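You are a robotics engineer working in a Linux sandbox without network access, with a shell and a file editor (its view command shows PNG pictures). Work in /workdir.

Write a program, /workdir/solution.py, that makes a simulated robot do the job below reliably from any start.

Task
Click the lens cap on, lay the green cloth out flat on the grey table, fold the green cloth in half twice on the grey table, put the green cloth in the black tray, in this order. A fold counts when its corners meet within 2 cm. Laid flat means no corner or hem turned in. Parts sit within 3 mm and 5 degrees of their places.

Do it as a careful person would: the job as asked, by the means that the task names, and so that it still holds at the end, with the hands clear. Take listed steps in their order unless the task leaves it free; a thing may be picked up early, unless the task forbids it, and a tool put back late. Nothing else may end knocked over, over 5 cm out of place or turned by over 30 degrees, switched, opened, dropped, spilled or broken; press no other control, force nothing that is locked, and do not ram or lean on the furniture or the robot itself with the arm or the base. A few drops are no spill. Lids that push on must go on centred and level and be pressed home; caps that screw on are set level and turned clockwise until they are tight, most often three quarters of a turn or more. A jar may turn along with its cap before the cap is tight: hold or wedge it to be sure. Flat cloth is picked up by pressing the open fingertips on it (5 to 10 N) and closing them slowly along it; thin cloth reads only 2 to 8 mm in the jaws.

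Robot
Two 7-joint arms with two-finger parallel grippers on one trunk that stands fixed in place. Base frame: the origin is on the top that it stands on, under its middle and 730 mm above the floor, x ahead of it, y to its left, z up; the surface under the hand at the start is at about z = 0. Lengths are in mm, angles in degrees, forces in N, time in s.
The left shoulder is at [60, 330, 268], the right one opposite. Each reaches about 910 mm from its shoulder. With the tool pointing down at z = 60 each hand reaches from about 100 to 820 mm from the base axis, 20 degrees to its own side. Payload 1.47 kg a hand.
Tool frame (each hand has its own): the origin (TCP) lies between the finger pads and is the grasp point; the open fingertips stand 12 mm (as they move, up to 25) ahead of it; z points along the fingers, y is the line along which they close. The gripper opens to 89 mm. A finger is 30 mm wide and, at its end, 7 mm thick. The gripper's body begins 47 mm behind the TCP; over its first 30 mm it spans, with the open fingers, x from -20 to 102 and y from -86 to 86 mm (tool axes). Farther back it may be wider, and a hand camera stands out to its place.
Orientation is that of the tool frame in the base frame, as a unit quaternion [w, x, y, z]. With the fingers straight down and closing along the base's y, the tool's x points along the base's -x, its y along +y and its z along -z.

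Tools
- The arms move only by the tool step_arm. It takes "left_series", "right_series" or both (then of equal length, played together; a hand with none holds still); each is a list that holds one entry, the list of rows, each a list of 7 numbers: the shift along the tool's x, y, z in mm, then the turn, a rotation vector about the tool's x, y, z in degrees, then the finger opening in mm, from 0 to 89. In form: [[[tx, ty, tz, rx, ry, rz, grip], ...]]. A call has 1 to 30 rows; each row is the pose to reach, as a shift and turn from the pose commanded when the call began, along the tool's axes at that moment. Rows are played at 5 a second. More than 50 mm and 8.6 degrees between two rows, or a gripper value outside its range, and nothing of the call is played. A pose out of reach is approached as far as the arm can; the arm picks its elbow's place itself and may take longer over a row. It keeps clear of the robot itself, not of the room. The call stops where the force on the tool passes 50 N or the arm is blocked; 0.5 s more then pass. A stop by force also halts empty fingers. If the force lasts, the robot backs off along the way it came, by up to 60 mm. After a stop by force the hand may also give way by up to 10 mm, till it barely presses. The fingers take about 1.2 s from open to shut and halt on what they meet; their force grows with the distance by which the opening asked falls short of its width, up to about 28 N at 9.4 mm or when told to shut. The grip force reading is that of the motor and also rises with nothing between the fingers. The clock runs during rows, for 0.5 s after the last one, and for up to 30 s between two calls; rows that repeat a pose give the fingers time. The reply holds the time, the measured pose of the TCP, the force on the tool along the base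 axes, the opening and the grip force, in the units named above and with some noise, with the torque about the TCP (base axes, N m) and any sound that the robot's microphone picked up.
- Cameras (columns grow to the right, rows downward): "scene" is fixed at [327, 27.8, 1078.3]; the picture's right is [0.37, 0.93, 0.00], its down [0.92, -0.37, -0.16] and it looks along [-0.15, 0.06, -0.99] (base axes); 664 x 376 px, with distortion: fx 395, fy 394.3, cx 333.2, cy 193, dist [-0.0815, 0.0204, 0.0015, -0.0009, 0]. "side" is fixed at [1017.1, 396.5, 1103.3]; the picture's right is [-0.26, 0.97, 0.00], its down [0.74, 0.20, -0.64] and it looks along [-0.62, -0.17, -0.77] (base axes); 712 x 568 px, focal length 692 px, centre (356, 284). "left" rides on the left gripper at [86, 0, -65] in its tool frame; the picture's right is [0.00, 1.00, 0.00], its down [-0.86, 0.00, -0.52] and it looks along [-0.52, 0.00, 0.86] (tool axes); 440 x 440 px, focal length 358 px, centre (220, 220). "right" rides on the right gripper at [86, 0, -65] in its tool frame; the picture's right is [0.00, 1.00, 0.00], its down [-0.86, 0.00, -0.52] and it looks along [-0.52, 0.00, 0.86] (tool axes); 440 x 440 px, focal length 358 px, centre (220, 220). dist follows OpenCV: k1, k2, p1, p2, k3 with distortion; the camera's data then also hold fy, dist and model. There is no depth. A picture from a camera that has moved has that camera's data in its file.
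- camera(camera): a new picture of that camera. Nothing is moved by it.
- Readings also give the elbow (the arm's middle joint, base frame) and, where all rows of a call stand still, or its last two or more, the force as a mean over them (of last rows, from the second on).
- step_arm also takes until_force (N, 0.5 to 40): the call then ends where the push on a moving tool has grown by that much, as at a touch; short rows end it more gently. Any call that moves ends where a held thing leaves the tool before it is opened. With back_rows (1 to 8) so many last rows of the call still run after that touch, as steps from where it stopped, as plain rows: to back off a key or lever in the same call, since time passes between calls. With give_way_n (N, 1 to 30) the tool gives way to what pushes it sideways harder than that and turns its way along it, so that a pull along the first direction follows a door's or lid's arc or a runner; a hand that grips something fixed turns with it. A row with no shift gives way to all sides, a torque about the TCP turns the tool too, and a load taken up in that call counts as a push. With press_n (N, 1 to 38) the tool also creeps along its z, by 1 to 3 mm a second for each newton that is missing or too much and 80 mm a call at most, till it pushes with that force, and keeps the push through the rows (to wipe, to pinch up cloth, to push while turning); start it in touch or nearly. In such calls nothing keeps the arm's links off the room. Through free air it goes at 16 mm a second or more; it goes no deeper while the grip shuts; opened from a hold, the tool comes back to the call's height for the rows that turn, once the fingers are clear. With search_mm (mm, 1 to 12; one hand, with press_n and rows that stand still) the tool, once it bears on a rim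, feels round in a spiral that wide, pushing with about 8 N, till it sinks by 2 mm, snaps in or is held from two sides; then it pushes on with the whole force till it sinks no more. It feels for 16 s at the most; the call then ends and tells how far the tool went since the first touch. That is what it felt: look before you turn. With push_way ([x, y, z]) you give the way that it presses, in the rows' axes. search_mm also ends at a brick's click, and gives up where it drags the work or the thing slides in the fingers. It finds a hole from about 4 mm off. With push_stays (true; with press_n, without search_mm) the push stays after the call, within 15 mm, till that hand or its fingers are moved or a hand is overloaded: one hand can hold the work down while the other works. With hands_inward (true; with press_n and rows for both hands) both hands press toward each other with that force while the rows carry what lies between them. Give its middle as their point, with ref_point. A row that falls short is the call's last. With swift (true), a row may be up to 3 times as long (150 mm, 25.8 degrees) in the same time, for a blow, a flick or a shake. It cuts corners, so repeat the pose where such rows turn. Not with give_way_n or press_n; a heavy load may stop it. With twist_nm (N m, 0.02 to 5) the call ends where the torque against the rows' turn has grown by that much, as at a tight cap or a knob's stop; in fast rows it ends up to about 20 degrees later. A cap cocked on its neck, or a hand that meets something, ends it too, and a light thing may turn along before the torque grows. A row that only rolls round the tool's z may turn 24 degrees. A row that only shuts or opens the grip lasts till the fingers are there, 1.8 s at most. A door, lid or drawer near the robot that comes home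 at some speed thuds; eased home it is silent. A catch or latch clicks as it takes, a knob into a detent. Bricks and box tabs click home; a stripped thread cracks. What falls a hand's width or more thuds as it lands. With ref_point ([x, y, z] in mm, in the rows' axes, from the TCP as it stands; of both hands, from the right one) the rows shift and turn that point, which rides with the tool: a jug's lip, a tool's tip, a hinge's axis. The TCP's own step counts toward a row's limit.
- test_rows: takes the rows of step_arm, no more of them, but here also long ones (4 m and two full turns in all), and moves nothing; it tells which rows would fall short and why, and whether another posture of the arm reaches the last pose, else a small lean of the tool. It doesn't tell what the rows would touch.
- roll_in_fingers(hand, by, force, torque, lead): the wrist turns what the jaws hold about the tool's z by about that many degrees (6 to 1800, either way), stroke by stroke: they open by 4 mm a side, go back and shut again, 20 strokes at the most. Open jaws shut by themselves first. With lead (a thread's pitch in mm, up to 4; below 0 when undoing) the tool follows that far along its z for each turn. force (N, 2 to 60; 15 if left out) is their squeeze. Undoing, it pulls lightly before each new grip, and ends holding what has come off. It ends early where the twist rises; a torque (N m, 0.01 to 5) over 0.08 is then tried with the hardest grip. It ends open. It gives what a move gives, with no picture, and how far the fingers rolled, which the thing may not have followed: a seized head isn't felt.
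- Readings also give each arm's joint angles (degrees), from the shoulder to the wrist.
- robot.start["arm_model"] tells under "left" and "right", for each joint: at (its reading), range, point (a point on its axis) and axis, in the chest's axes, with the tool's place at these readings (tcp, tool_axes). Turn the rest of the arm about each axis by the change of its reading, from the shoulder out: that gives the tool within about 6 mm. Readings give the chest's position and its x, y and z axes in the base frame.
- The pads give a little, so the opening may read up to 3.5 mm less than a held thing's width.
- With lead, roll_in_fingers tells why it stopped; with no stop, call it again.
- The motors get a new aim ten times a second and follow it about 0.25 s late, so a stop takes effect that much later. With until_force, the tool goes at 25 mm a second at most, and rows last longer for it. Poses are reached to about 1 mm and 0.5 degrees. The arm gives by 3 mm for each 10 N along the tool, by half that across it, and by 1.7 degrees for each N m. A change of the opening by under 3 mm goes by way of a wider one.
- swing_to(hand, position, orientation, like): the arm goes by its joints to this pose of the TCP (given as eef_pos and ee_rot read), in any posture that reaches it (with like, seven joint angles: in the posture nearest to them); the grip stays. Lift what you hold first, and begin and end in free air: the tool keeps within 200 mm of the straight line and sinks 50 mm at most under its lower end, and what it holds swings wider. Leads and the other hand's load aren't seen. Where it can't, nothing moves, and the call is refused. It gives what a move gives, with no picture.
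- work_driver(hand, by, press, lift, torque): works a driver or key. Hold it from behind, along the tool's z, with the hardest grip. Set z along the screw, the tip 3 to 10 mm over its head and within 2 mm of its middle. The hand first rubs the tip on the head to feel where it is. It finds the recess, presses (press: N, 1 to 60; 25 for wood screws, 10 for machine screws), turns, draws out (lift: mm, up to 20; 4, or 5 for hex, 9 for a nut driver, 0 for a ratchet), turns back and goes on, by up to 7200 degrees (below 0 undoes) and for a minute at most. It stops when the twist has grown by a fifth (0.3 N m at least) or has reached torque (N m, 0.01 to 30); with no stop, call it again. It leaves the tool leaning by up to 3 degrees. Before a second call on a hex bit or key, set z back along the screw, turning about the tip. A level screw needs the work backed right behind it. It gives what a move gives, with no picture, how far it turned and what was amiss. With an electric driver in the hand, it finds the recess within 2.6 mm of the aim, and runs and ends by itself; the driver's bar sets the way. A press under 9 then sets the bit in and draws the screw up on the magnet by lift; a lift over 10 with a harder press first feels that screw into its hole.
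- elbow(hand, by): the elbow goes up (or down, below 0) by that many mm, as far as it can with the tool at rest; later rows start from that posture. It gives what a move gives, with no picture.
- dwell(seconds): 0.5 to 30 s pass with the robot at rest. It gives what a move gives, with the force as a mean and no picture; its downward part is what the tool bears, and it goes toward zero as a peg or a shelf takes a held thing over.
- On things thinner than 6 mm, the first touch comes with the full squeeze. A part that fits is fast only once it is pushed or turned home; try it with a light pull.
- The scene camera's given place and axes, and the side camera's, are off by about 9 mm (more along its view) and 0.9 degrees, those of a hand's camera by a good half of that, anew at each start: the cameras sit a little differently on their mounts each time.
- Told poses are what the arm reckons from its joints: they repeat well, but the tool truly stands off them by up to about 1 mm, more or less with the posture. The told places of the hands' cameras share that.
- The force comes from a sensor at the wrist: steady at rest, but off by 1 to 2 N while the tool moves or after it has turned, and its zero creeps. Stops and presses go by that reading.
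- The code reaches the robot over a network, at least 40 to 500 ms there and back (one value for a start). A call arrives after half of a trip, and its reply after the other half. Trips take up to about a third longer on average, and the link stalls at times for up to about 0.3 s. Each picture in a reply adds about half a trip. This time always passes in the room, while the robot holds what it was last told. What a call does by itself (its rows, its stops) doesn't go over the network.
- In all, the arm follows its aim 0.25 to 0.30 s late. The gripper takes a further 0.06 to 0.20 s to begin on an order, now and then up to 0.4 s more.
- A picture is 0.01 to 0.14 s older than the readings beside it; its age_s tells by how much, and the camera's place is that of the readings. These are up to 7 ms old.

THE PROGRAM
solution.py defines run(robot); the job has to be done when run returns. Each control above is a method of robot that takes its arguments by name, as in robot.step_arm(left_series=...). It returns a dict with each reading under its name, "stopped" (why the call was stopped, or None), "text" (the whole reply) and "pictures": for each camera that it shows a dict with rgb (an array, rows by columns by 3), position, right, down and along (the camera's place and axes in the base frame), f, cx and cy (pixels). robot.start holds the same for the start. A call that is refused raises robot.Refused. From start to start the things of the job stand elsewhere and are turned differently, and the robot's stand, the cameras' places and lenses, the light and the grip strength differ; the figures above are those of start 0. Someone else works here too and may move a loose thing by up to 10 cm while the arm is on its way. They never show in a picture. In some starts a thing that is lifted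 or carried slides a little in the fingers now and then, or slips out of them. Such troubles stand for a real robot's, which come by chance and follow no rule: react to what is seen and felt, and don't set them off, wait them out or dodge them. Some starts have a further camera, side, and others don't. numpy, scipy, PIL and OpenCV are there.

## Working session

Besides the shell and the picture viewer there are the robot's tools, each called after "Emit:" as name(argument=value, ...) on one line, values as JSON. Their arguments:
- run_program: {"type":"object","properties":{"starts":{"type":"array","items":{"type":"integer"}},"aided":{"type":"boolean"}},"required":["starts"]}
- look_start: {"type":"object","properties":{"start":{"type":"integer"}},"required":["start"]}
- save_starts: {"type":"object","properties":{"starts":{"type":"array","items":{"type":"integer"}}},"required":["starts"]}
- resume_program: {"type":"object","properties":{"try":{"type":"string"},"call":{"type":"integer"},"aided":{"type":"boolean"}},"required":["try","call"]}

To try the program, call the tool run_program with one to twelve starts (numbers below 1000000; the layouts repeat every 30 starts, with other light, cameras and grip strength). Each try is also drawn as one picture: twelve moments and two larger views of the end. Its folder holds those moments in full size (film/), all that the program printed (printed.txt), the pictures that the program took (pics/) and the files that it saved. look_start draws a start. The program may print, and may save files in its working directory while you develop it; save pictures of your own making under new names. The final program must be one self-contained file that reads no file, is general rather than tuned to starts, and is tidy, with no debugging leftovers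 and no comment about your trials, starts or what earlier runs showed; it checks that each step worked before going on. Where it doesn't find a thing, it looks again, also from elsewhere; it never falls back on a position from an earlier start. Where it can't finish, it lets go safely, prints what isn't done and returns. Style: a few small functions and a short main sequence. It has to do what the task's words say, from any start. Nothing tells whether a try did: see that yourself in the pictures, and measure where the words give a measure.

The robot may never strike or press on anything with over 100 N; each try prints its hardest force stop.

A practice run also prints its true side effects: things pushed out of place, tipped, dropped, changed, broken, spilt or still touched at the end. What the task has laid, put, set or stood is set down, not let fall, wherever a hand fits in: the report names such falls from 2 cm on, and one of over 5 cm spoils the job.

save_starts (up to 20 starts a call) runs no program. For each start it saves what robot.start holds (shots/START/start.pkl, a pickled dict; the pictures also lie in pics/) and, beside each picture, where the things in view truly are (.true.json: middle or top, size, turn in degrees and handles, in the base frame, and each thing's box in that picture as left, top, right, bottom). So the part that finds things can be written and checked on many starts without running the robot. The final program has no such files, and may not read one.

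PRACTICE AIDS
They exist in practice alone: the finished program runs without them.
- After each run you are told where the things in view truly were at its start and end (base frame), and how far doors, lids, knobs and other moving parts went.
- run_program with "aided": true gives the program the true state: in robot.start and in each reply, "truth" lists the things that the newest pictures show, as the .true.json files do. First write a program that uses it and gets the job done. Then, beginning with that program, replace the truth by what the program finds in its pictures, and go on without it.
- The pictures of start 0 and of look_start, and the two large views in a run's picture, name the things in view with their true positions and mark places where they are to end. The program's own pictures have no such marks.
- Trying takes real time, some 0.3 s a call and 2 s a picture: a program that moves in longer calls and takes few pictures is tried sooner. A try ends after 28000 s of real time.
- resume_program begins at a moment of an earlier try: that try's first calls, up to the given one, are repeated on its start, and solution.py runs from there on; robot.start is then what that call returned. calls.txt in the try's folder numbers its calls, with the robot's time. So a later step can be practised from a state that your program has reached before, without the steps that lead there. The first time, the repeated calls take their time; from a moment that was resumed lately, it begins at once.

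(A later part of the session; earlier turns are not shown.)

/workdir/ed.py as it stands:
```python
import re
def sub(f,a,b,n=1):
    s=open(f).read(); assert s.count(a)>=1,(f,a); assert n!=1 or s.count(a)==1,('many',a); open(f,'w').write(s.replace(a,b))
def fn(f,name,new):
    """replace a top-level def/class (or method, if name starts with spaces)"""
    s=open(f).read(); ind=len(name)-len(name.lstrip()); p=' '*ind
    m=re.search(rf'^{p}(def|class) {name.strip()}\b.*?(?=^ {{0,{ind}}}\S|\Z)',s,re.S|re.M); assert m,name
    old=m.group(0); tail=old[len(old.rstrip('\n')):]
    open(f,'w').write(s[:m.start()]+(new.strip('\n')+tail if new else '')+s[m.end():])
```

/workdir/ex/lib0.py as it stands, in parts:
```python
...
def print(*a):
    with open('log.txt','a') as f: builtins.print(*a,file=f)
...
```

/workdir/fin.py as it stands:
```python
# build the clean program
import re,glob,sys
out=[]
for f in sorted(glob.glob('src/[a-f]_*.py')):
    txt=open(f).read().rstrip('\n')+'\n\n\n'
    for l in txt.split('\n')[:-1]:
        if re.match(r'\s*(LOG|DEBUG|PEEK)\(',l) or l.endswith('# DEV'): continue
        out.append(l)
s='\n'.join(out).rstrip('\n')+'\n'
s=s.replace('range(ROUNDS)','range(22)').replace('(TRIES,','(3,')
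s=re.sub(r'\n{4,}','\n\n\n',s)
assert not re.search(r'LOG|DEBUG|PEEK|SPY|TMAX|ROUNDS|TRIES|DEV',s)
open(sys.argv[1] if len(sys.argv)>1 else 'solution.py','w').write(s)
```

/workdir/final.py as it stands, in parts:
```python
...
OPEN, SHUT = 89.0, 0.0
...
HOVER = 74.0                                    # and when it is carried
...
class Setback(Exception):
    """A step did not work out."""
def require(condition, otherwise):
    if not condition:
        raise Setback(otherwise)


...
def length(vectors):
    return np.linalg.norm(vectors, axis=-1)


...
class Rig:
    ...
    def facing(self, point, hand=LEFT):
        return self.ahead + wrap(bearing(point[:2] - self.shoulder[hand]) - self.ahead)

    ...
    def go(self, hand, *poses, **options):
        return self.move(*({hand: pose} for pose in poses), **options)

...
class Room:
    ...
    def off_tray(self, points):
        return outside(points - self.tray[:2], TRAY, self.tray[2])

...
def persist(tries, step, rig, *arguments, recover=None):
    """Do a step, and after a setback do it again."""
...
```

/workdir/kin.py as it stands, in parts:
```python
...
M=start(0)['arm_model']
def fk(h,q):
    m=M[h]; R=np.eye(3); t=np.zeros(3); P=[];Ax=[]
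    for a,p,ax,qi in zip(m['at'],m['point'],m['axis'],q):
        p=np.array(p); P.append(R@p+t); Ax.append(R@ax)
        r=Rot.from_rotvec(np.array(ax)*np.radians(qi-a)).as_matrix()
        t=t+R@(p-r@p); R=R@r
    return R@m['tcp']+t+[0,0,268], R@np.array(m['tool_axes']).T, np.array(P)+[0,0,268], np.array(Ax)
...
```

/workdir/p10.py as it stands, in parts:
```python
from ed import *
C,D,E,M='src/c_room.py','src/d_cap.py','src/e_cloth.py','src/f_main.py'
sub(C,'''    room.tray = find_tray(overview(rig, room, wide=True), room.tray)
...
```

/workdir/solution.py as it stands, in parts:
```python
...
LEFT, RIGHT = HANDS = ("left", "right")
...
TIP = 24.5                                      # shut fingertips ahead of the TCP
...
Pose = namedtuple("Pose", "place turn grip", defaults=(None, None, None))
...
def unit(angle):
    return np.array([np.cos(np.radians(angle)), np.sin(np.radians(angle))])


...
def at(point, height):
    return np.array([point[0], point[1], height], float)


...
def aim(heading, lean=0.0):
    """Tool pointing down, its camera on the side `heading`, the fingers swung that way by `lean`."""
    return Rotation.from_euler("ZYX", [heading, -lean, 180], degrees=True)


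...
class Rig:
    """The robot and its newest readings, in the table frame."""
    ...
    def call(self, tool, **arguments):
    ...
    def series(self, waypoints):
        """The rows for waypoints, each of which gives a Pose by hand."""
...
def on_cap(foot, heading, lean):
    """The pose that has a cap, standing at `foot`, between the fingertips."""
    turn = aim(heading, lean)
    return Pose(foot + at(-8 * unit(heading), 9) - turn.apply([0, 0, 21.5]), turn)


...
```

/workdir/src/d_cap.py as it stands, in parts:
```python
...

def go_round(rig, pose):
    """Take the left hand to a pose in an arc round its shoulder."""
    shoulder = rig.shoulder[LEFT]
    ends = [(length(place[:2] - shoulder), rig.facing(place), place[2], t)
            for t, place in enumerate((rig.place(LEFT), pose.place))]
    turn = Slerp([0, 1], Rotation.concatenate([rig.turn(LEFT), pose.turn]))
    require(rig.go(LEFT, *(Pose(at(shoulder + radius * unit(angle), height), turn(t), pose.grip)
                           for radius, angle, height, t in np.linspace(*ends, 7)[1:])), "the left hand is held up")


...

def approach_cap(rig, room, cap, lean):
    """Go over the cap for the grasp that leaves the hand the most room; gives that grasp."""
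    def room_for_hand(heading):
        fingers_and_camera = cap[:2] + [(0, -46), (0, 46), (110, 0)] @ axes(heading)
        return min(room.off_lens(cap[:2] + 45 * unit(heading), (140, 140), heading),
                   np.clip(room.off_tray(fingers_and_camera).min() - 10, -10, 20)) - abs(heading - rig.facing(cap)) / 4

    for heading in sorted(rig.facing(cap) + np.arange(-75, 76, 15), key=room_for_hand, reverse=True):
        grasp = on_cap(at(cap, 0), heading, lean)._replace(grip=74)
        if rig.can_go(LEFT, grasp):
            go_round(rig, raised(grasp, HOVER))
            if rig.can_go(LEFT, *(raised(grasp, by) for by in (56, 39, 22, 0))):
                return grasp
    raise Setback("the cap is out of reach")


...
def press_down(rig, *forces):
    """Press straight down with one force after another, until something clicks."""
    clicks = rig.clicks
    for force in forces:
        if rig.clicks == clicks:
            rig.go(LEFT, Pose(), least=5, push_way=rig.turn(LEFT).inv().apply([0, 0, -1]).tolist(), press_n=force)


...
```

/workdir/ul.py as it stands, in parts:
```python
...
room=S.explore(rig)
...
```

Emit:
run_program(starts=[132,133,134,135,136,137,138,139,140,141,142,143])

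```text
start 132: the program ran to its end; ended at 624 s after 301 calls; force stops 0; side effects: none; picture: runs/049_start132/film.png
truly, at the start (base frame, mm): camera lens middle [194.0, 183.0, 30.0], turned -93.0 degrees; lens cap middle [292.0, 359.0, 8.0], turned -45.0 degrees; green cloth middle [446.0, 242.0, 24.0], its own corners [[375.0, 216.0, 5.0], [446.0, 256.0, 5.0], [587.0, 258.0, 5.0], [378.0, 275.0, 5.0]], 26% lying open; grey table top [-7.0, 35.0, 0.0], turned 45.0 degrees; cloth tray top [463.0, 224.0, 4.0], turned 51.0 degrees; black tray middle [463.0, 224.0, 15.0], turned 51.0 degrees
truly, at the end (base frame, mm): camera lens middle [194.0, 182.0, 30.0], turned -93.0 degrees; lens cap middle [194.0, 182.0, 60.0], turned -100.0 degrees; green cloth middle [470.0, 249.0, 10.0], its own corners [[476.0, 148.0, 15.0], [480.0, 150.0, 5.0], [476.0, 149.0, 8.0], [474.0, 147.0, 12.0]], 25% lying open; grey table top [-7.0, 35.0, 0.0], turned 45.0 degrees; cloth tray top [458.0, 228.0, 4.0], turned 51.0 degrees
Trying again: the cloth didn't come along

start 133: the program ran to its end; ended at 884 s after 359 calls; force stops 0; side effects: none; picture: runs/049_start133/film.png
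truly, at the start (base frame, mm): camera lens middle [189.0, 241.0, 30.0], turned -47.0 degrees; lens cap middle [149.0, 495.0, 8.0], turned -62.0 degrees; green cloth middle [458.0, 229.0, 24.0], its own corners [[376.0, 218.0, 5.0], [452.0, 259.0, 5.0], [592.0, 284.0, 1.0], [503.0, 155.0, 5.0]], 24% lying open; grey table top [-7.0, 35.0, 0.0], turned 45.0 degrees; cloth tray top [393.0, 165.0, 4.0], turned 52.0 degrees; black tray middle [393.0, 165.0, 15.0], turned 52.0 degrees
truly, at the end (base frame, mm): camera lens middle [189.0, 241.0, 30.0], turned -47.0 degrees; lens cap middle [189.0, 241.0, 60.0], turned -158.0 degrees; green cloth middle [412.0, 178.0, 10.0], its own corners [[431.0, 68.0, 12.0], [421.0, 78.0, 7.0], [418.0, 73.0, 8.0], [431.0, 84.0, 13.0]], 26% lying open; grey table top [-7.0, 35.0, 0.0], turned 45.0 degrees; cloth tray top [393.0, 163.0, 4.0], turned 52.0 degrees
Trying again: the cloth didn't come along
Trying again: the cloth didn't come along
Trying again: the hem is not flat in the fingers
Trying again: the hem is not flat in the fingers

start 134: the program ran to its end; ended at 467 s after 208 calls; force stops 0; side effects: none; picture: runs/049_start134/film.png
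truly, at the start (base frame, mm): camera lens middle [156.0, 454.0, 30.0], turned -100.0 degrees; lens cap middle [158.0, 231.0, 8.0], turned -129.0 degrees; green cloth middle [445.0, 239.0, 25.0], its own corners [[376.0, 218.0, 5.0], [441.0, 260.0, 5.0], [581.0, 234.0, 21.0], [364.0, 297.0, 5.0]], 26% lying open; grey table top [-7.0, 35.0, 0.0], turned 45.0 degrees; cloth tray top [430.0, 210.0, 4.0], turned 36.0 degrees; black tray middle [430.0, 210.0, 15.0], turned 36.0 degrees
truly, at the end (base frame, mm): camera lens middle [156.0, 453.0, 30.0], turned -100.0 degrees; lens cap middle [156.0, 453.0, 61.0], turned 9.0 degrees; green cloth middle [443.0, 226.0, 8.0], its own corners [[434.0, 125.0, 12.0], [429.0, 123.0, 11.0], [431.0, 121.0, 6.0], [431.0, 122.0, 5.0]], 26% lying open; grey table top [-7.0, 35.0, 0.0], turned 45.0 degrees; cloth tray top [430.0, 211.0, 4.0], turned 36.0 degrees
Trying again: the left hand is held up

start 135: the program ran to its end; ended at 401 s after 196 calls; force stops 0; side effects: none; picture: runs/049_start135/film.png
truly, at the start (base frame, mm): camera lens middle [49.0, 194.0, 30.0], turned -86.0 degrees; lens cap middle [240.0, 444.0, 8.0], turned 15.0 degrees; green cloth middle [452.0, 233.0, 29.0], its own corners [[370.0, 206.0, 5.0], [444.0, 262.0, 5.0], [595.0, 292.0, 1.0], [387.0, 235.0, 58.0]], 20% lying open; grey table top [-7.0, 35.0, 0.0], turned 45.0 degrees; cloth tray top [343.0, 182.0, 4.0], turned 51.0 degrees; black tray middle [343.0, 182.0, 15.0], turned 51.0 degrees
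truly, at the end (base frame, mm): camera lens middle [49.0, 194.0, 30.0], turned -86.0 degrees; lens cap middle [49.0, 194.0, 60.0], turned -112.0 degrees; green cloth middle [347.0, 204.0, 8.0], its own corners [[361.0, 101.0, 14.0], [360.0, 100.0, 12.0], [358.0, 98.0, 10.0], [362.0, 99.0, 11.0]], 26% lying open; grey table top [-7.0, 35.0, 0.0], turned 45.0 degrees; cloth tray top [338.0, 181.0, 4.0], turned 51.0 degrees

start 136: the program ran to its end; ended at 469 s after 213 calls; force stops 0; side effects: none; picture: runs/049_start136/film.png
truly, at the start (base frame, mm): camera lens middle [134.0, 242.0, 30.0], turned 44.0 degrees; lens cap middle [268.0, 334.0, 8.0], turned -137.0 degrees; green cloth middle [451.0, 240.0, 28.0], its own corners [[375.0, 196.0, 5.0], [453.0, 254.0, 1.0], [593.0, 292.0, 1.0], [393.0, 300.0, 14.0]], 22% lying open; grey table top [-7.0, 35.0, 0.0], turned 45.0 degrees; cloth tray top [365.0, 126.0, 4.0], turned 46.0 degrees; black tray middle [365.0, 126.0, 15.0], turned 46.0 degrees
truly, at the end (base frame, mm): camera lens middle [134.0, 242.0, 30.0], turned 44.0 degrees; lens cap middle [134.0, 242.0, 60.0], turned 172.0 degrees; green cloth middle [372.0, 144.0, 9.0], its own corners [[369.0, 45.0, 9.0], [367.0, 43.0, 7.0], [365.0, 43.0, 5.0], [373.0, 48.0, 5.0]], 26% lying open; grey table top [-7.0, 35.0, 0.0], turned 45.0 degrees; cloth tray top [361.0, 126.0, 4.0], turned 46.0 degrees

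start 137: the program ran to its end; ended at 492 s after 242 calls; force stops 0; side effects: none; picture: runs/049_start137/film.png
truly, at the start (base frame, mm): camera lens middle [225.0, 405.0, 30.0], turned -98.0 degrees; lens cap middle [263.0, 310.0, 8.0], turned -53.0 degrees; green cloth middle [452.0, 232.0, 27.0], its own corners [[377.0, 218.0, 5.0], [457.0, 251.0, 5.0], [590.0, 271.0, 1.0], [421.0, 259.0, 27.0]], 19% lying open; grey table top [-7.0, 35.0, 0.0], turned 45.0 degrees; cloth tray top [397.0, 159.0, 4.0], turned 55.0 degrees; black tray middle [397.0, 159.0, 15.0], turned 55.0 degrees
truly, at the end (base frame, mm): camera lens middle [225.0, 405.0, 30.0], turned -99.0 degrees; lens cap middle [225.0, 405.0, 60.0], turned -53.0 degrees; green cloth middle [405.0, 180.0, 10.0], its own corners [[424.0, 74.0, 13.0], [428.0, 82.0, 13.0], [428.0, 75.0, 9.0], [423.0, 77.0, 10.0]], 26% lying open; grey table top [-7.0, 35.0, 0.0], turned 45.0 degrees; cloth tray top [398.0, 161.0, 4.0], turned 55.0 degrees
Trying again: the cloth didn't come along

start 138: the program ran to its end; ended at 152 s after 168 calls; force stops 0; side effects: none; picture: runs/049_start138/film.png
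truly, at the start (base frame, mm): camera lens middle [231.0, 349.0, 30.0], turned 117.0 degrees; lens cap middle [164.0, 270.0, 8.0], turned 170.0 degrees; green cloth middle [445.0, 243.0, 23.0], its own corners [[374.0, 218.0, 5.0], [447.0, 258.0, 5.0], [586.0, 273.0, 2.0], [368.0, 298.0, 5.0]], 26% lying open; grey table top [-7.0, 35.0, 0.0], turned 45.0 degrees; cloth tray top [397.0, 215.0, 4.0], turned 56.0 degrees; black tray middle [397.0, 215.0, 15.0], turned 56.0 degrees
truly, at the end (base frame, mm): camera lens middle [231.0, 349.0, 30.0], turned 117.0 degrees; lens cap middle [131.0, 328.0, 8.0], turned 172.0 degrees; green cloth middle [445.0, 243.0, 23.0], its own corners [[374.0, 218.0, 5.0], [447.0, 258.0, 5.0], [586.0, 273.0, 2.0], [368.0, 298.0, 5.0]], 26% lying open; grey table top [-7.0, 35.0, 0.0], turned 45.0 degrees; cloth tray top [397.0, 215.0, 4.0], turned 56.0 degrees; black tray middle [397.0, 215.0, 15.0], turned 56.0 degrees
Trying again: the cap is not in the fingers
Trying again: the cap is out of reach
Trying again: the cap is out of reach
Trying again: the cap is out of reach
Trying again: the cap is out of reach
Trying again: the cap is out of reach
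Trying again: the cap is out of reach
Gave up, as the cap is out of reach. Not done: capping the lens; laying out, folding and putting away the cloth.

start 139: the program ran to its end; ended at 476 s after 207 calls; force stops 0; side effects: none; picture: runs/049_start139/film.png
truly, at the start (base frame, mm): camera lens middle [192.0, 286.0, 30.0], turned 10.0 degrees; lens cap middle [244.0, 454.0, 8.0], turned -122.0 degrees; green cloth middle [448.0, 241.0, 27.0], its own corners [[371.0, 213.0, 5.0], [446.0, 260.0, 5.0], [594.0, 288.0, 1.0], [381.0, 272.0, 5.0]], 25% lying open; grey table top [-7.0, 35.0, 0.0], turned 45.0 degrees; cloth tray top [401.0, 160.0, 4.0], turned 55.0 degrees; black tray middle [401.0, 160.0, 15.0], turned 55.0 degrees
truly, at the end (base frame, mm): camera lens middle [192.0, 287.0, 30.0], turned 10.0 degrees; lens cap middle [192.0, 287.0, 60.0], turned -175.0 degrees; green cloth middle [413.0, 173.0, 10.0], its own corners [[438.0, 76.0, 21.0], [434.0, 73.0, 19.0], [445.0, 79.0, 19.0], [453.0, 80.0, 16.0]], 26% lying open; grey table top [-7.0, 35.0, 0.0], turned 45.0 degrees; cloth tray top [397.0, 159.0, 4.0], turned 55.0 degrees
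Trying again: the cap is not in the fingers

start 140: the program ran to its end; ended at 543 s after 259 calls; force stops 0; side effects: none; picture: runs/049_start140/film.png
truly, at the start (base frame, mm): camera lens middle [133.0, 199.0, 30.0], turned 17.0 degrees; lens cap middle [211.0, 384.0, 8.0], turned 46.0 degrees; green cloth middle [449.0, 232.0, 28.0], its own corners [[376.0, 218.0, 5.0], [456.0, 248.0, 5.0], [577.0, 241.0, 27.0], [397.0, 246.0, 21.0]], 19% lying open; grey table top [-7.0, 35.0, 0.0], turned 45.0 degrees; cloth tray top [418.0, 222.0, 4.0], turned 40.0 degrees; black tray middle [418.0, 222.0, 15.0], turned 40.0 degrees
truly, at the end (base frame, mm): camera lens middle [133.0, 198.0, 30.0], turned 17.0 degrees; lens cap middle [133.0, 198.0, 60.0], turned -35.0 degrees; green cloth middle [430.0, 242.0, 8.0], its own corners [[430.0, 141.0, 13.0], [424.0, 138.0, 11.0], [425.0, 136.0, 9.0], [426.0, 135.0, 7.0]], 26% lying open; grey table top [-7.0, 35.0, 0.0], turned 45.0 degrees; cloth tray top [416.0, 222.0, 4.0], turned 40.0 degrees
Trying again: the cloth didn't come along
Trying again: the cloth didn't come along

start 141: the program ran to its end; ended at 466 s after 213 calls; force stops 0; side effects: none; picture: runs/049_start141/film.png
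truly, at the start (base frame, mm): camera lens middle [262.0, 355.0, 30.0], turned -33.0 degrees; lens cap middle [159.0, 257.0, 8.0], turned -20.0 degrees; green cloth middle [450.0, 234.0, 26.0], its own corners [[376.0, 218.0, 5.0], [448.0, 253.0, 5.0], [588.0, 263.0, 18.0], [392.0, 277.0, 5.0]], 21% lying open; grey table top [-7.0, 35.0, 0.0], turned 45.0 degrees; cloth tray top [398.0, 208.0, 4.0], turned 54.0 degrees; black tray middle [398.0, 208.0, 15.0], turned 54.0 degrees
truly, at the end (base frame, mm): camera lens middle [262.0, 355.0, 30.0], turned -33.0 degrees; lens cap middle [262.0, 355.0, 60.0], turned 68.0 degrees; green cloth middle [399.0, 233.0, 10.0], its own corners [[416.0, 130.0, 7.0], [416.0, 128.0, 5.0], [425.0, 130.0, 9.0], [414.0, 128.0, 9.0]], 26% lying open; grey table top [-7.0, 35.0, 0.0], turned 45.0 degrees; cloth tray top [395.0, 208.0, 4.0], turned 54.0 degrees

start 142: the program ran to its end; ended at 697 s after 302 calls; force stops 0; side effects: none; picture: runs/049_start142/film.png
truly, at the start (base frame, mm): camera lens middle [215.0, 178.0, 30.0], turned 135.0 degrees; lens cap middle [258.0, 295.0, 8.0], turned 179.0 degrees; green cloth middle [442.0, 238.0, 25.0], its own corners [[377.0, 219.0, 5.0], [453.0, 250.0, 5.0], [590.0, 275.0, 10.0], [368.0, 253.0, 5.0]], 26% lying open; grey table top [-7.0, 35.0, 0.0], turned 45.0 degrees; cloth tray top [454.0, 224.0, 4.0], turned 45.0 degrees; black tray middle [454.0, 224.0, 15.0], turned 45.0 degrees
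truly, at the end (base frame, mm): camera lens middle [212.0, 176.0, 30.0], turned 132.0 degrees; lens cap middle [212.0, 176.0, 60.0], turned 111.0 degrees; green cloth middle [464.0, 247.0, 10.0], its own corners [[468.0, 142.0, 7.0], [469.0, 145.0, 18.0], [469.0, 142.0, 15.0], [466.0, 145.0, 8.0]], 26% lying open; grey table top [-7.0, 35.0, 0.0], turned 45.0 degrees; cloth tray top [453.0, 230.0, 4.0], turned 45.0 degrees
Trying again: the first fold is not even

start 143: the program ran to its end; ended at 695 s after 325 calls; force stops 0; side effects: none; picture: runs/049_start143/film.png
truly, at the start (base frame, mm): camera lens middle [159.0, 272.0, 30.0], turned -2.0 degrees; lens cap middle [322.0, 463.0, 8.0], turned 13.0 degrees; green cloth middle [453.0, 236.0, 28.0], its own corners [[377.0, 220.0, 5.0], [462.0, 255.0, 5.0], [595.0, 277.0, 1.0], [418.0, 263.0, 14.0]], 20% lying open; grey table top [-7.0, 35.0, 0.0], turned 45.0 degrees; cloth tray top [355.0, 171.0, 4.0], turned 39.0 degrees; black tray middle [355.0, 171.0, 15.0], turned 39.0 degrees
truly, at the end (base frame, mm): camera lens middle [160.0, 272.0, 30.0], turned -2.0 degrees; lens cap middle [160.0, 272.0, 60.0], turned -46.0 degrees; green cloth middle [363.0, 186.0, 10.0], its own corners [[354.0, 81.0, 9.0], [355.0, 87.0, 5.0], [349.0, 85.0, 15.0], [350.0, 84.0, 13.0]], 26% lying open; grey table top [-7.0, 35.0, 0.0], turned 45.0 degrees; cloth tray top [353.0, 171.0, 4.0], turned 39.0 degrees
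Trying again: the cloth didn't come along
```

View /workdir/runs/049_start138/film.png

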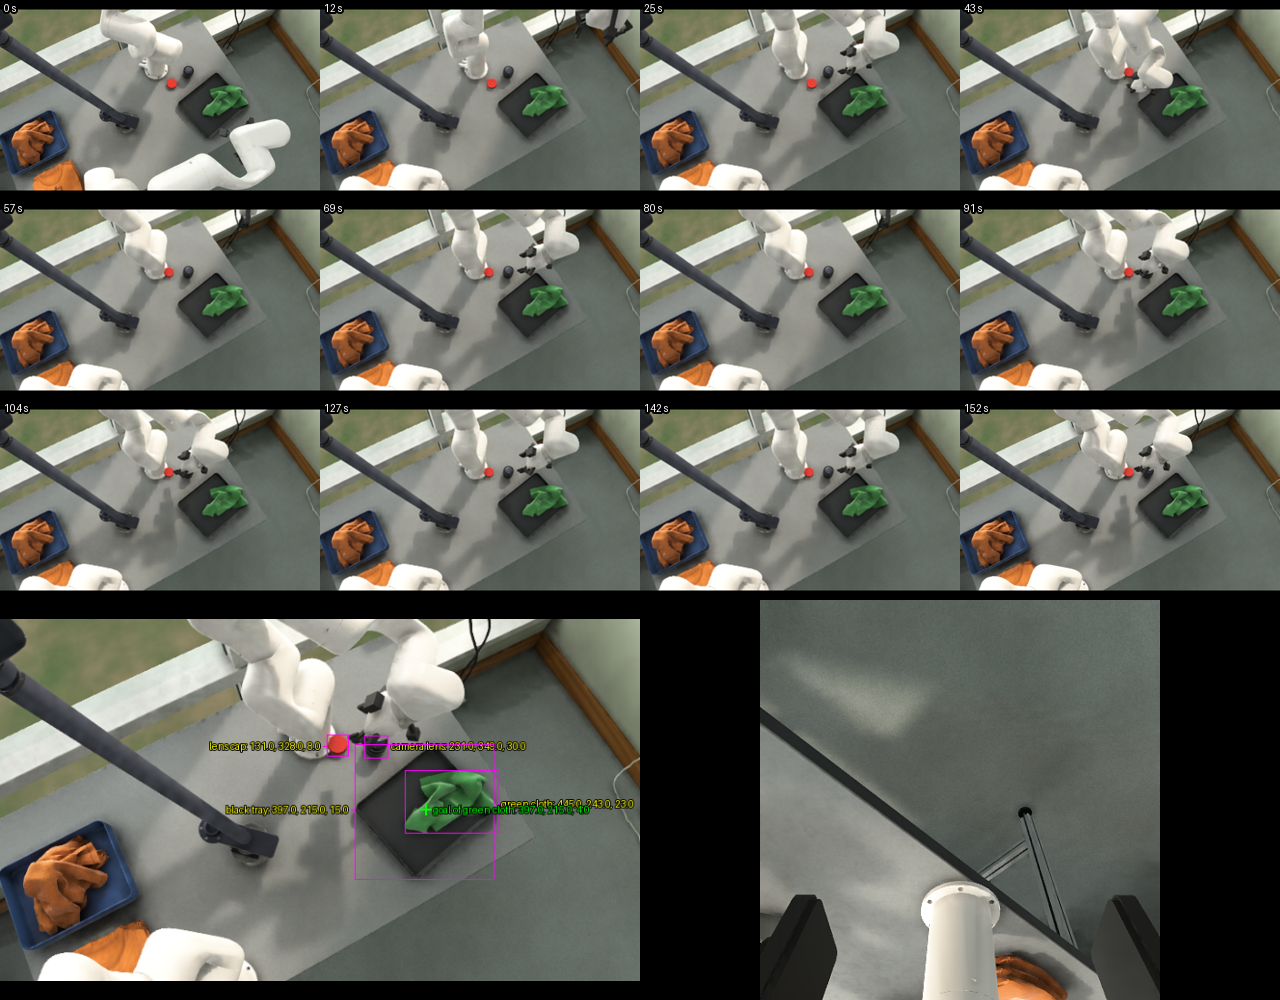

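```bash
cd /workdir && sed -n 15,60p runs/049_start138/calls.txt | tr '\n' ';'; cat kin.py ik.py; cat rs.sh; cat mk.sh; cat ex/g5.py; cat src/dev.py
```

```text
15 25.3 s camera;16 27.4 s swing_to;17 27.6 s camera;18 30.9 s step_arm;19 31.1 s camera;20 31.5 s test_rows;21 31.7 s test_rows;22 31.9 s test_rows;23 33.9 s step_arm;24 34.1 s test_rows;25 34.3 s test_rows;26 34.6 s test_rows;27 37.7 s step_arm;28 37.9 s test_rows;29 38.2 s camera;30 39.7 s step_arm;31 41.4 s step_arm;32 43.0 s step_arm;33 45.2 s step_arm;34 46.4 s step_arm;35 49.4 s swing_to;36 49.6 s camera;37 53.8 s step_arm;38 54.0 s camera;39 56.8 s swing_to;40 57.0 s camera;41 60.5 s step_arm;42 60.7 s camera;43 61.0 s test_rows;44 61.1 s test_rows;45 61.4 s test_rows;46 61.6 s test_rows;47 61.8 s test_rows;48 62.0 s test_rows;49 62.2 s test_rows;50 62.5 s test_rows;51 62.7 s test_rows;52 62.9 s test_rows;53 63.1 s test_rows;54 65.3 s swing_to;55 65.5 s camera;56 69.0 s step_arm;57 69.2 s camera;58 71.1 s swing_to;59 71.3 s camera;60 74.8 s step_arm;from dv import *
from scipy.spatial.transform import Rotation as Rot
np.set_printoptions(precision=2, suppress=True, linewidth=200)
M=start(0)['arm_model']
def fk(h,q):
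    m=M[h]; R=np.eye(3); t=np.zeros(3); P=[];Ax=[]
    for a,p,ax,qi in zip(m['at'],m['point'],m['axis'],q):
        p=np.array(p); P.append(R@p+t); Ax.append(R@ax)
        r=Rot.from_rotvec(np.array(ax)*np.radians(qi-a)).as_matrix()
        t=t+R@(p-r@p); R=R@r
    return R@m['tcp']+t+[0,0,268], R@np.array(m['tool_axes']).T, np.array(P)+[0,0,268], np.array(Ax)
if __name__=='__main__':
    for h in M: print(*fk(h,[0,0,0,180,0,90,0]),sep='\n')
from kin import fk,M
from tl import *
exec(open('src/e_cloth.py').read())
def best(h,pose):
    """largest elbow bend that reaches the pose (23 = stretched)"""
    def res(q):
        p,R,_,_=fk(h,q); return np.r_[F.apply(p)-pose.place,5*((F*Rotation.from_matrix(R)).inv()*pose.turn).as_rotvec(degrees=True),0.002*q[2]]
    o=None
    for q7 in(-60,90):
        f=optimize.least_squares(res,[30,20,0,80,0,80,q7])
        if o is None or f.cost<o.cost: o=f
    return round(o.x[3]),round(float(np.sqrt(2*o.cost)),1)
if __name__=='__main__':
  for st,sp in((ALONG,170),(ALONG,260),(ALONG,380),(ACROSS,262)):
    for x in (440,460,480,500):
        h=Hold(np.array([x,-355.]),0,sp,st)
        print(sp,x,[[best(k,p) for k,p in h.poses(z,None,r).items()] for z,r in((370,-25),(350,-25),(150,-10))])
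#!/usr/bin/env bash
# rs.sh RUN_startN ex/file.py : practice build for a resume; the file defines trial(rig, room)
bash mk.sh "$3"
python3 - "$1" "$2" <<'P'
import sys,re
t=open(f'runs/{sys.argv[1]}/log.txt').read()
err=[float(v) for v in re.search(r'# mount \[([^\]]*)\]',t)[1].split()][:6]
yaw,edge,end=map(float,re.search(r'# table (\S+) (\S+) (\S+)',t).groups())
open('solution.py','a').write(f'''
def _run(robot):
    rig=Rig(robot); rig.use_frame({yaw}); rig.camera_error=np.array({err})
    LOG('mount',rig.camera_error); LOG('table',{yaw},{edge},{end})
    rig.grip={{h:(SHUT if rig.gap(h)<12 else rig.grip[h]) for h in HANDS}}
    try: rig.call('camera',camera='side'); SPY.start['pictures']={{'side':0}}
    except Setback: pass
    rig.call('camera',camera='scene')
    T=SPY.T; tray=T.get('black tray') or T['cloth tray']
    room=Room({edge},{end},at(rig.frame.apply(tray.get('centre') or tray['top']),tray['yaw']-{yaw}))
    room.tray_home=np.array([440.,-150,0]); room.lens=rig.frame.apply((T.get('camera lens') or dict(centre=[192,286,30]))['centre'])
    trial(rig,room)
'''+open(sys.argv[2]).read())
P
python3 -c "import solution"
#!/usr/bin/env bash
# mk.sh "ROUNDS=9; ..."  : practice build
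cat src/[a-f]_*.py src/dev.py > solution.py
echo >> solution.py; echo "ROUNDS=9; TRIES=1; PEEKS=True; CLOTH_TOO=True; TMAX=480" >> solution.py; echo "$1" >> solution.py
python3 -c "import solution"
def trial(rig,room):
    fold_and_put_away(rig,room)

# ======== practice wrapper
import builtins, pickle, time, traceback
def LOG(*a):
    with open('log.txt','a') as f: builtins.print('#',*a,file=f)
def _w(s):
    with open('log.txt','a') as f: f.write(s+'\n')
print=LOG
_F=Rotation.from_euler('z',-45,degrees=True)
class Spy:
    def __init__(s,r):
        s.r=r; s.start=r.start; s.Refused=r.Refused; s.T={}; s.n=0; s.t0=time.time(); s.see(r.start); s.pic=None
        global SPY; SPY=s
    def see(s,rep):
        for x in rep.get('truth') or []: s.T[x['name']]=x
    def own(s):
        t=s.T.get('green cloth')
        return (_F.apply(t['own_corners']).round().astype(int).tolist(),t['lies_open'],t['top_z']) if t else None
    def __getattr__(s,name):
        def f(**kw):
            try: rep=getattr(s.r,name)(**kw)
            except s.r.Refused as e:
                _w(f'REFUSED {name} {e}'); raise
            s.n+=1; s.see(rep)
            opt={k:v for k,v in kw.items() if not k.endswith('series') and k not in('position','orientation','like','push_way')}
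            hs=[h for h in HANDS if h+'_series' in kw or kw.get('hand')==h]
            if name=='camera':
                s.pic=rep['pictures'][kw['camera']]; _w(f"{s.n} cam {kw['camera']}")
                p=dict(s.pic); p['rgb']=cv2.imencode('.png',np.asarray(p['rgb']))[1]
                pickle.dump((p,dict(s.T),{k:v for k,v in s.last.items() if k not in('pictures','truth','text')}),open(f"p{s.n:03d}_{kw['camera']}.pkl",'wb'))
            elif name!='test_rows':
                s.last=rep
                for h in hs: _w(f"{s.n} [{time.time()-s.t0:.0f}s t={rep['t']}] {h} {_F.apply(rep[h+'_eef_pos']).round(1).tolist()} F {_F.apply(rep[h+'_wrist_force']).round(1).tolist()} T {_F.apply(rep[h+'_ft_torque']).round(2).tolist()} gap {rep[h+'_finger_gap']} {rep[h+'_finger_force']} q {np.round(rep[h+'_joint angles']).astype(int).tolist()} E {_F.apply(rep[h+'_elbow']).round().astype(int).tolist()} {opt or ''}")
            e=[l for l in rep['text'].split('\n') if not l.startswith(('left_','right_','chest','t:','left joints allow','right joints allow','taken','stops so far','hardest press'))]
            if e: _w(f'{s.n}  >> '+' | '.join(e).replace("the force on the tool changed by as much as was asked; the commanded pose now lies on the row's line, as far along as the tool got","felt"))
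            return rep
        return f
def DEBUG(cloth,hold,tag):
    o=SPY.own()
    im=np.nan_to_num(cloth.image)[...,::-1].astype(np.uint8).copy()
    P=lambda p: tuple(np.round(np.array(p[:2])-cloth.origin).astype(int).tolist())
    if hold:
        for h,p in hold.poses(0).items():
            c=(p.place+p.turn.apply([0,0,TIP]))[:2]
            A=axes(bearing(p.turn.apply([1,0,0])))
            for k in(-hold.opening/2-3,hold.opening/2+3): cv2.line(im,P(c+(-15,k)@A),P(c+(15,k)@A),(255,0,0) if h==LEFT else (0,0,255),3)
    d=''
    if o:
        for c in o[0]: cv2.circle(im,P(c),6,(0,255,255),1)
        c=np.array(o[0],float)
        if tag.startswith(('fold','tray')): d=np.sort([length(c[i]-c[j]) for i in range(4) for j in range(i)]).round().astype(int).tolist()
    im=im[::-1][100:620].copy()
    cv2.putText(im,f'{SPY.n} {tag} {cloth.spread:.2f}',(60,im.shape[0]-12),0,1.2,(0,255,255),2)
    cv2.imwrite(f'd{SPY.n:03d}.jpg',im)
    _w(f'CLOTH {SPY.n} t={SPY.last["t"]:.0f} {tag} sp {cloth.spread:.2f} | {o} {d}')
def PEEK(rig,tag,hands=0):
    if SPY.T and (PEEKS is True or tag in PEEKS):
        rig.call('camera',camera='side' if 'side' in SPY.start['pictures'] else 'scene'); c=np.array(SPY.own()[0]); _w(f'PEEK {SPY.n} {tag} {SPY.own()} max {length(c[:,None]-c).max():.0f}')
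        for h in HANDS if hands else ():
            p=rig.call('camera',camera=h)['pictures'][h]
            cv2.imwrite(f'c{SPY.n:03d}_{tag}_{h[0]}.png',np.asarray(p['rgb'])[...,::-1])
BIAS=lambda:0
def CHECK(ok,why):
    if not ok: LOG('CHECK FAILS',why)
_run=run
def run(robot):
    global VARIANT,NIP
    s=Spy(robot); s.last=robot.start; VARIANT=int(abs(robot.start['right_eef_pos'][2])*10)
    try: _run(s)
    except Exception: LOG('CRASH',traceback.format_exc())
```

```bash
cd /workdir && python3 -c "
from kin import *
for h in M: print(M[h]['range'])
print(fk('left',[0,0,0,180,0,90,0]))
"; cat ul.py; python3 fin.py && cat >> solution.py <<'EOF'

def run(robot):
    rig=Rig(robot)
    cap=np.array([131.,328,0])
    def test(hand,pose):
        t=rig.call("test_rows", **rig.series([{hand: pose}]))["text"]
        return ' '.join(t.split())[:330]
    for grip in (74,0):
      for heading in (0,-30,-60,60):
        for lean in (-35,-45,-55):
            print('L',grip,heading,lean,test(LEFT,on_cap(cap,heading,lean)._replace(grip=grip)))
      for heading in (179,150,120,-120):
        for lean in (35,45,55):
            print('Lf',grip,heading,lean,test(LEFT,on_cap(cap+at(16*unit(heading),0)*0,heading,lean)._replace(grip=grip)))
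    for off in (0,10,18):
      for heading in (0,-30,-60):
        for lean in (-25,-35,-45):
            turn=aim(heading,lean)
            print('top',off,heading,lean,test(LEFT,Pose(cap+(off,0,16)-turn.apply([0,0,TIP]),turn,0)))
    for heading in (90,110,130,150):
        for lean in (0,20,40):
            for grip in (0,74):
                turn=aim(heading,lean)
                print('R',grip,heading,lean,test(RIGHT,Pose(cap+(0,0,10)-turn.apply([0,0,TIP]),turn,grip)))
EOF
```

```text
[[-175.0, 175.0], [-116.0, 118.0], [-175.0, 175.0], [-3.0, 181.0], [-175.0, 175.0], [-95.0, 178.0], [-175.0, 175.0]]
[[-175.0, 175.0], [-116.0, 118.0], [-175.0, 175.0], [-3.0, 181.0], [-175.0, 175.0], [-95.0, 178.0], [-175.0, 175.0]]
(array([-56.84, 330.06, 142.43]), array([[-0., -0., -1.],
       [ 0., -1.,  0.],
       [-1., -0.,  0.]]), array([[ 60.  , 330.  , 268.  ],
       [ 60.  , 330.  , 268.  ],
       [ 60.01, 329.98, 561.07],
       [112.48, 330.02, 560.99],
       [190.  , 329.98, 218.58],
       [190.  , 329.98, 218.58],
       [ 92.96, 330.01, 142.47]]), array([[ 0.,  0., -1.],
       [ 0.,  1.,  0.],
       [ 0., -0., -1.],
       [ 0.,  1., -0.],
       [ 0., -0.,  1.],
       [ 0.,  1.,  0.],
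       [ 1., -0., -0.]]))
# ul.py RUN_startN : replay explore on the saved pictures of an unaided run, write a log.txt stub
import sys,glob,json,re,cv2,numpy as np,final as S
d='runs/'+sys.argv[1]
fs=sorted(glob.glob(d+'/pics/*_left.png'),key=lambda f:int(re.search(r'(\d+)_left',f)[1]))[1:]
def pic(f):
    p=json.load(open(f[:-3]+'json')); p['rgb']=cv2.imread(f)[...,::-1]; return p
class R: start={'left_finger_gap':88,'right_finger_gap':88}
rig=S.Rig(R); it=iter(fs); rig.look=lambda:rig.view(pic(next(it))); rig.swing=rig.go=lambda *a,**k:True
room=S.explore(rig)
t=f'# mount {rig.camera_error.round(2)}\n# table {-rig.ahead} {room.edge:.0f} {room.end:.0f}\n'; print(t); open(d+'/log.txt','w').write(t)
```

Emit:
resume_program(try="049_start138", call=42, aided=true)

```text
start 138: the program ran to its end; ended at 82 s after 99 calls; force stops 0; side effects: none; picture: runs/050_start138/film.png
truly, at the start (base frame, mm): camera lens middle [231.0, 349.0, 30.0], turned 117.0 degrees; lens cap middle [164.0, 270.0, 8.0], turned 170.0 degrees; green cloth middle [445.0, 243.0, 23.0], its own corners [[374.0, 218.0, 5.0], [447.0, 258.0, 5.0], [586.0, 273.0, 2.0], [368.0, 298.0, 5.0]], 26% lying open; grey table top [-7.0, 35.0, 0.0], turned 45.0 degrees; cloth tray top [397.0, 215.0, 4.0], turned 56.0 degrees; black tray middle [397.0, 215.0, 15.0], turned 56.0 degrees
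truly, at the end (base frame, mm): camera lens middle [231.0, 349.0, 30.0], turned 117.0 degrees; lens cap middle [131.0, 328.0, 8.0], turned 172.0 degrees; green cloth middle [445.0, 243.0, 23.0], its own corners [[374.0, 218.0, 5.0], [447.0, 258.0, 5.0], [586.0, 273.0, 2.0], [368.0, 298.0, 5.0]], 26% lying open; grey table top [-7.0, 35.0, 0.0], turned 45.0 degrees; cloth tray top [397.0, 215.0, 4.0], turned 56.0 degrees; black tray middle [397.0, 215.0, 15.0], turned 56.0 degrees
reaches the last pose from here)
R 0 110 40 right hand would fall short: row 1 (row 1: the arm would meet the robot's body; short by 64.0 mm and 10.0 degrees; no clear posture reaches the last pose from here)
R 74 110 40 right hand would fall short: row 1 (row 1: the arm would meet the robot's body; short by 64.0 mm and 10.0 degrees; no clear posture reaches the last pose from here)
R 0 130 0 right hand would fall short: row 1 (row 1: the arm would meet the robot's body; short by 128.0 mm and 22.0 degrees; no clear posture reaches the last pose from here)
R 74 130 0 right hand would fall short: row 1 (row 1: the arm would meet the robot's body; short by 128.0 mm and 22.0 degrees; no clear posture reaches the last pose from here)
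R 0 130 20 right hand would fall short: row 1 (row 1: the arm would meet the robot's body; short by 86.0 mm and 15.0 degrees; no clear posture reaches the last pose from here)
R 74 130 20 right hand would fall short: row 1 (row 1: the arm would meet the robot's body; short by 86.0 mm and 15.0 degrees; no clear posture reaches the last pose from here)
R 0 130 40 right hand would fall short: row 1 (row 1: the arm would meet the robot's body; short by 45.0 mm and 8.0 degrees; no clear posture reaches the last pose from here)
R 74 130 40 right hand would fall short: row 1 (row 1: the arm would meet the robot's body; short by 45.0 mm and 8.0 degrees; no clear posture reaches the last pose from here)
R 0 150 0 right hand would fall short: row 1 (row 1: the arm would meet the robot's body; short by 142.0 mm and 28.0 degrees; no clear posture reaches the last pose from here)
R 74 150 0 right hand would fall short: row 1 (row 1: the arm would meet the robot's body; short by 142.0 mm and 28.0 degrees; no clear posture reaches the last pose from here)
R 0 150 20 right hand would fall short: row 1 (row 1: the arm would meet the robot's body; short by 94.0 mm and 19.0 degrees; no clear posture reaches the last pose from here)
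R 74 150 20 right hand would fall short: row 1 (row 1: the arm would meet the robot's body; short by 94.0 mm and 19.0 degrees; no clear posture reaches the last pose from here)
R 0 150 40 right hand would fall short: row 1 (row 1: the arm would meet the robot's body; short by 35.0 mm and 7.0 degrees; no clear posture reaches the last pose from here)
R 74 150 40 right hand would fall short: row 1 (row 1: the arm would meet the robot's body; short by 35.0 mm and 7.0 degrees; no clear posture reaches the last pose from here)
```

```bash
cd /workdir && sed 's/hand would fall short: row 1 (row 1: //; s/reaches the last pose from here//; s/the arm would meet the robot.s //' runs/050_start138/printed.txt | grep -v "^R 74\|^L 0\|^Lf 0" | cut -c1-200
```

```text
L 74 0 -35 left body; short by 51.0 mm and 1.0 degrees; no clear posture )
L 74 0 -45 left body; short by 49.0 mm and 5.0 degrees; no clear posture )
L 74 0 -55 left body; short by 45.0 mm and 8.0 degrees; no clear posture ; it does with the tool turned by [17.0, 0.0, -25.0] degrees about the base axes)
L 74 -30 -35 left body; short by 73.0 mm and 19.0 degrees; no clear posture )
L 74 -30 -45 left body; short by 72.0 mm and 20.0 degrees; no clear posture )
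L 74 -30 -55 left body; short by 72.0 mm and 23.0 degrees; no clear posture )
L 74 -60 -35 left body; short by 80.0 mm and 41.0 degrees; no clear posture )
L 74 -60 -45 left body; short by 81.0 mm and 42.0 degrees; no clear posture )
L 74 -60 -55 left body; short by 83.0 mm and 43.0 degrees; no clear posture )
L 74 60 -35 left body; short by 80.0 mm and 42.0 degrees; no clear posture )
L 74 60 -45 left body; short by 81.0 mm and 43.0 degrees; no clear posture )
L 74 60 -55 left body; short by 83.0 mm and 44.0 degrees; no clear posture )
Lf 74 179 35 left body; short by 82.0 mm and 135.0 degrees; no clear posture ; it does with the tool turned by [0.0, 15.0, 0.0] degrees about the base axes)
Lf 74 179 45 left body; short by 81.0 mm and 132.0 degrees; no clear posture ; it does with the tool turned by [-7.0, 11.0, 8.0] degrees about the base axes)
Lf 74 179 55 left body; short by 81.0 mm and 129.0 degrees; another posture of the arm reaches the last pose)
Lf 74 150 35 left body; short by 81.0 mm and 116.0 degrees; no clear posture )
Lf 74 150 45 left body; short by 81.0 mm and 115.0 degrees; no clear posture )
Lf 74 150 55 left body; short by 81.0 mm and 113.0 degrees; no clear posture ; it does with the tool turned by [-15.0, 9.0, 25.0] degrees about the base axes)
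Lf 74 120 35 left body; short by 82.0 mm and 94.0 degrees; no clear posture )
Lf 74 120 45 left body; short by 82.0 mm and 96.0 degrees; no clear posture )
Lf 74 120 55 left body; short by 83.0 mm and 96.0 degrees; no clear posture )
Lf 74 -120 35 left body; short by 79.0 mm and 92.0 degrees; no clear posture )
Lf 74 -120 45 left body; short by 79.0 mm and 92.0 degrees; no clear posture )
Lf 74 -120 55 left body; short by 80.0 mm and 93.0 degrees; no clear posture )
top 0 0 -25 left body; short by 35.0 mm and 3.0 degrees; no clear posture )
top 0 0 -35 left body; short by 31.0 mm and 1.0 degrees; no clear posture )
top 0 0 -45 left body; short by 26.0 mm and 3.0 degrees; no clear posture )
top 0 -30 -25 left body; short by 59.0 mm and 18.0 degrees; no clear posture )
top 0 -30 -35 left body; short by 58.0 mm and 17.0 degrees; no clear posture )
top 0 -30 -45 left body; short by 57.0 mm and 17.0 degrees; no clear posture )
top 0 -60 -25 left body; short by 69.0 mm and 39.0 degrees; no clear posture )
top 0 -60 -35 left body; short by 69.0 mm and 39.0 degrees; no clear posture )
top 0 -60 -45 left body; short by 71.0 mm and 40.0 degrees; no clear posture )
top 10 0 -25 left body; short by 12.0 mm and 1.0 degrees; no clear posture )
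top 10 0 -35 every row is in reach
top 10 0 -45 every row is in reach
top 10 -30 -25 left body; short by 50.0 mm and 16.0 degrees; no clear posture )
top 10 -30 -35 left body; short by 48.0 mm and 14.0 degrees; no clear posture )
top 10 -30 -45 left body; short by 45.0 mm and 14.0 degrees; no clear posture )
top 10 -60 -25 left body; short by 64.0 mm and 38.0 degrees; no clear posture )
top 10 -60 -35 left body; short by 65.0 mm and 38.0 degrees; no clear posture )
top 10 -60 -45 left body; short by 67.0 mm and 39.0 degrees; no clear posture )
top 18 0 -25 every row is in reach
top 18 0 -35 every row is in reach
top 18 0 -45 every row is in reach
top 18 -30 -25 left body; short by 41.0 mm and 13.0 degrees; no clear posture )
top 18 -30 -35 left body; short by 37.0 mm and 11.0 degrees; no clear posture ; it does with the tool turned by [-21.0, 12.0, 17.0] degrees about the base axes)
top 18 -30 -45 left body; short by 33.0 mm and 10.0 degrees; no clear posture ; it does with the tool turned by [-24.0, -11.0, 15.0] degrees about the base axes)
top 18 -60 -25 left body; short by 61.0 mm and 38.0 degrees; no clear posture )
top 18 -60 -35 left body; short by 61.0 mm and 37.0 degrees; no clear posture )
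top 18 -60 -45 left body; short by 62.0 mm and 37.0 degrees; no clear posture )
R 0 90 0 right the arm would meet the other arm; short by 103.0 mm and 12.0 degrees; no clear posture )
R 0 90 20 right body; short by 86.0 mm and 10.0 degrees; no clear posture )
R 0 90 40 right body; short by 79.0 mm and 10.0 degrees; no clear posture )
R 0 110 0 right the arm would meet the other arm; short by 105.0 mm and 16.0 degrees; no clear posture )
R 0 110 20 right body; short by 72.0 mm and 10.0 degrees; no clear posture )
R 0 110 40 right body; short by 64.0 mm and 10.0 degrees; no clear posture )
R 0 130 0 right body; short by 128.0 mm and 22.0 degrees; no clear posture )
R 0 130 20 right body; short by 86.0 mm and 15.0 degrees; no clear posture )
R 0 130 40 right body; short by 45.0 mm and 8.0 degrees; no clear posture )
R 0 150 0 right body; short by 142.0 mm and 28.0 degrees; no clear posture )
R 0 150 20 right body; short by 94.0 mm and 19.0 degrees; no clear posture )
R 0 150 40 right body; short by 35.0 mm and 7.0 degrees; no clear posture )
```

```bash
cd /workdir && cat > p15.py <<'EOF'
from ed import *
F='src/d_cap.py'
fn(F,'go_round','''
def go_round(rig, pose, **options):
    """Take the left hand to a pose in an arc round its shoulder."""
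    shoulder = rig.shoulder[LEFT]
    ends = [(length(place[:2] - shoulder), rig.facing(place), place[2], t)
            for t, place in enumerate((rig.place(LEFT), pose.place))]
    turn = Slerp([0, 1], Rotation.concatenate([rig.turn(LEFT), pose.turn]))
    arc = (Pose(at(shoulder + radius * unit(angle), height), turn(t), pose.grip)
           for radius, angle, height, t in np.linspace(*ends, 7)[1:])
    require(rig.go(LEFT, *arc, **options), "the left hand is held up")


def straight_down(rig, force):
    return {"push_way": rig.turn(LEFT).inv().apply([0, 0, -1]).tolist(), "press_n": force}
''')
sub(F,'least=5, push_way=rig.turn(LEFT).inv().apply([0, 0, -1]).tolist(), press_n=force)','least=5, **straight_down(rig, force))')
sub(F,'''def approach_cap(''','''def draw_cap_out(rig, room, cap):
    """Drag the cap away from the arm's foot and the lens, with the fingertips on its top."""
    def on_top(foot, height):
        turn = aim(rig.facing(foot), -25)
        return Pose(at(foot[:2] + 18 * unit(rig.facing(foot)), height) - turn.apply([0, 0, TIP]), turn, SHUT)

    goal = max(rig.shoulder[LEFT] + 140 * unit(rig.facing(cap) + np.array([0, -15, 15, -30, 30, -45, 45])).T,
               key=lambda foot: min(length(foot - room.lens[:2]), room.off_tray(foot) + 70, 125))
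    go_round(rig, on_top(cap, HOVER))
    rig.go(LEFT, on_top(cap, 16), until_force=2)
    go_round(rig, on_top(goal, 16), least=3, **straight_down(rig, 4))
    go_round(rig, on_top(goal, HOVER))


def approach_cap(''')
sub(F,'''    raise Setback("the cap is out of reach")''','''    draw_cap_out(rig, room, cap)
    raise Setback("the cap lay where it can't be gripped")''')
EOF
python3 p15.py && python3 ul.py 049_start138 && cat > ex/h1.py <<'EOF'
def trial(rig,room):
    persist(3,cap_lens,rig,room)
EOF
bash rs.sh 049_start138 ex/h1.py "PEEKS=()"
```

```text
# mount [-0.76 -1.64  0.83 -0.14  0.41 -0.12]
# table 45.0 -325 656
```

Emit:
resume_program(try="049_start138", call=42, aided=true)

```text
start 138: the program ran to its end; ended at 114 s after 62 calls; force stops 0; side effects: none; picture: runs/051_start138/film.png
truly, at the start (base frame, mm): camera lens middle [231.0, 349.0, 30.0], turned 117.0 degrees; lens cap middle [164.0, 270.0, 8.0], turned 170.0 degrees; green cloth middle [445.0, 243.0, 23.0], its own corners [[374.0, 218.0, 5.0], [447.0, 258.0, 5.0], [586.0, 273.0, 2.0], [368.0, 298.0, 5.0]], 26% lying open; grey table top [-7.0, 35.0, 0.0], turned 45.0 degrees; cloth tray top [397.0, 215.0, 4.0], turned 56.0 degrees; black tray middle [397.0, 215.0, 15.0], turned 56.0 degrees
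truly, at the end (base frame, mm): camera lens middle [231.0, 349.0, 30.0], turned 117.0 degrees; lens cap middle [131.0, 328.0, 8.0], turned 172.0 degrees; green cloth middle [445.0, 243.0, 23.0], its own corners [[374.0, 218.0, 5.0], [447.0, 258.0, 5.0], [586.0, 273.0, 2.0], [368.0, 298.0, 5.0]], 26% lying open; cloth tray top [397.0, 215.0, 4.0], turned 56.0 degrees; black tray middle [397.0, 215.0, 15.0], turned 56.0 degrees
```

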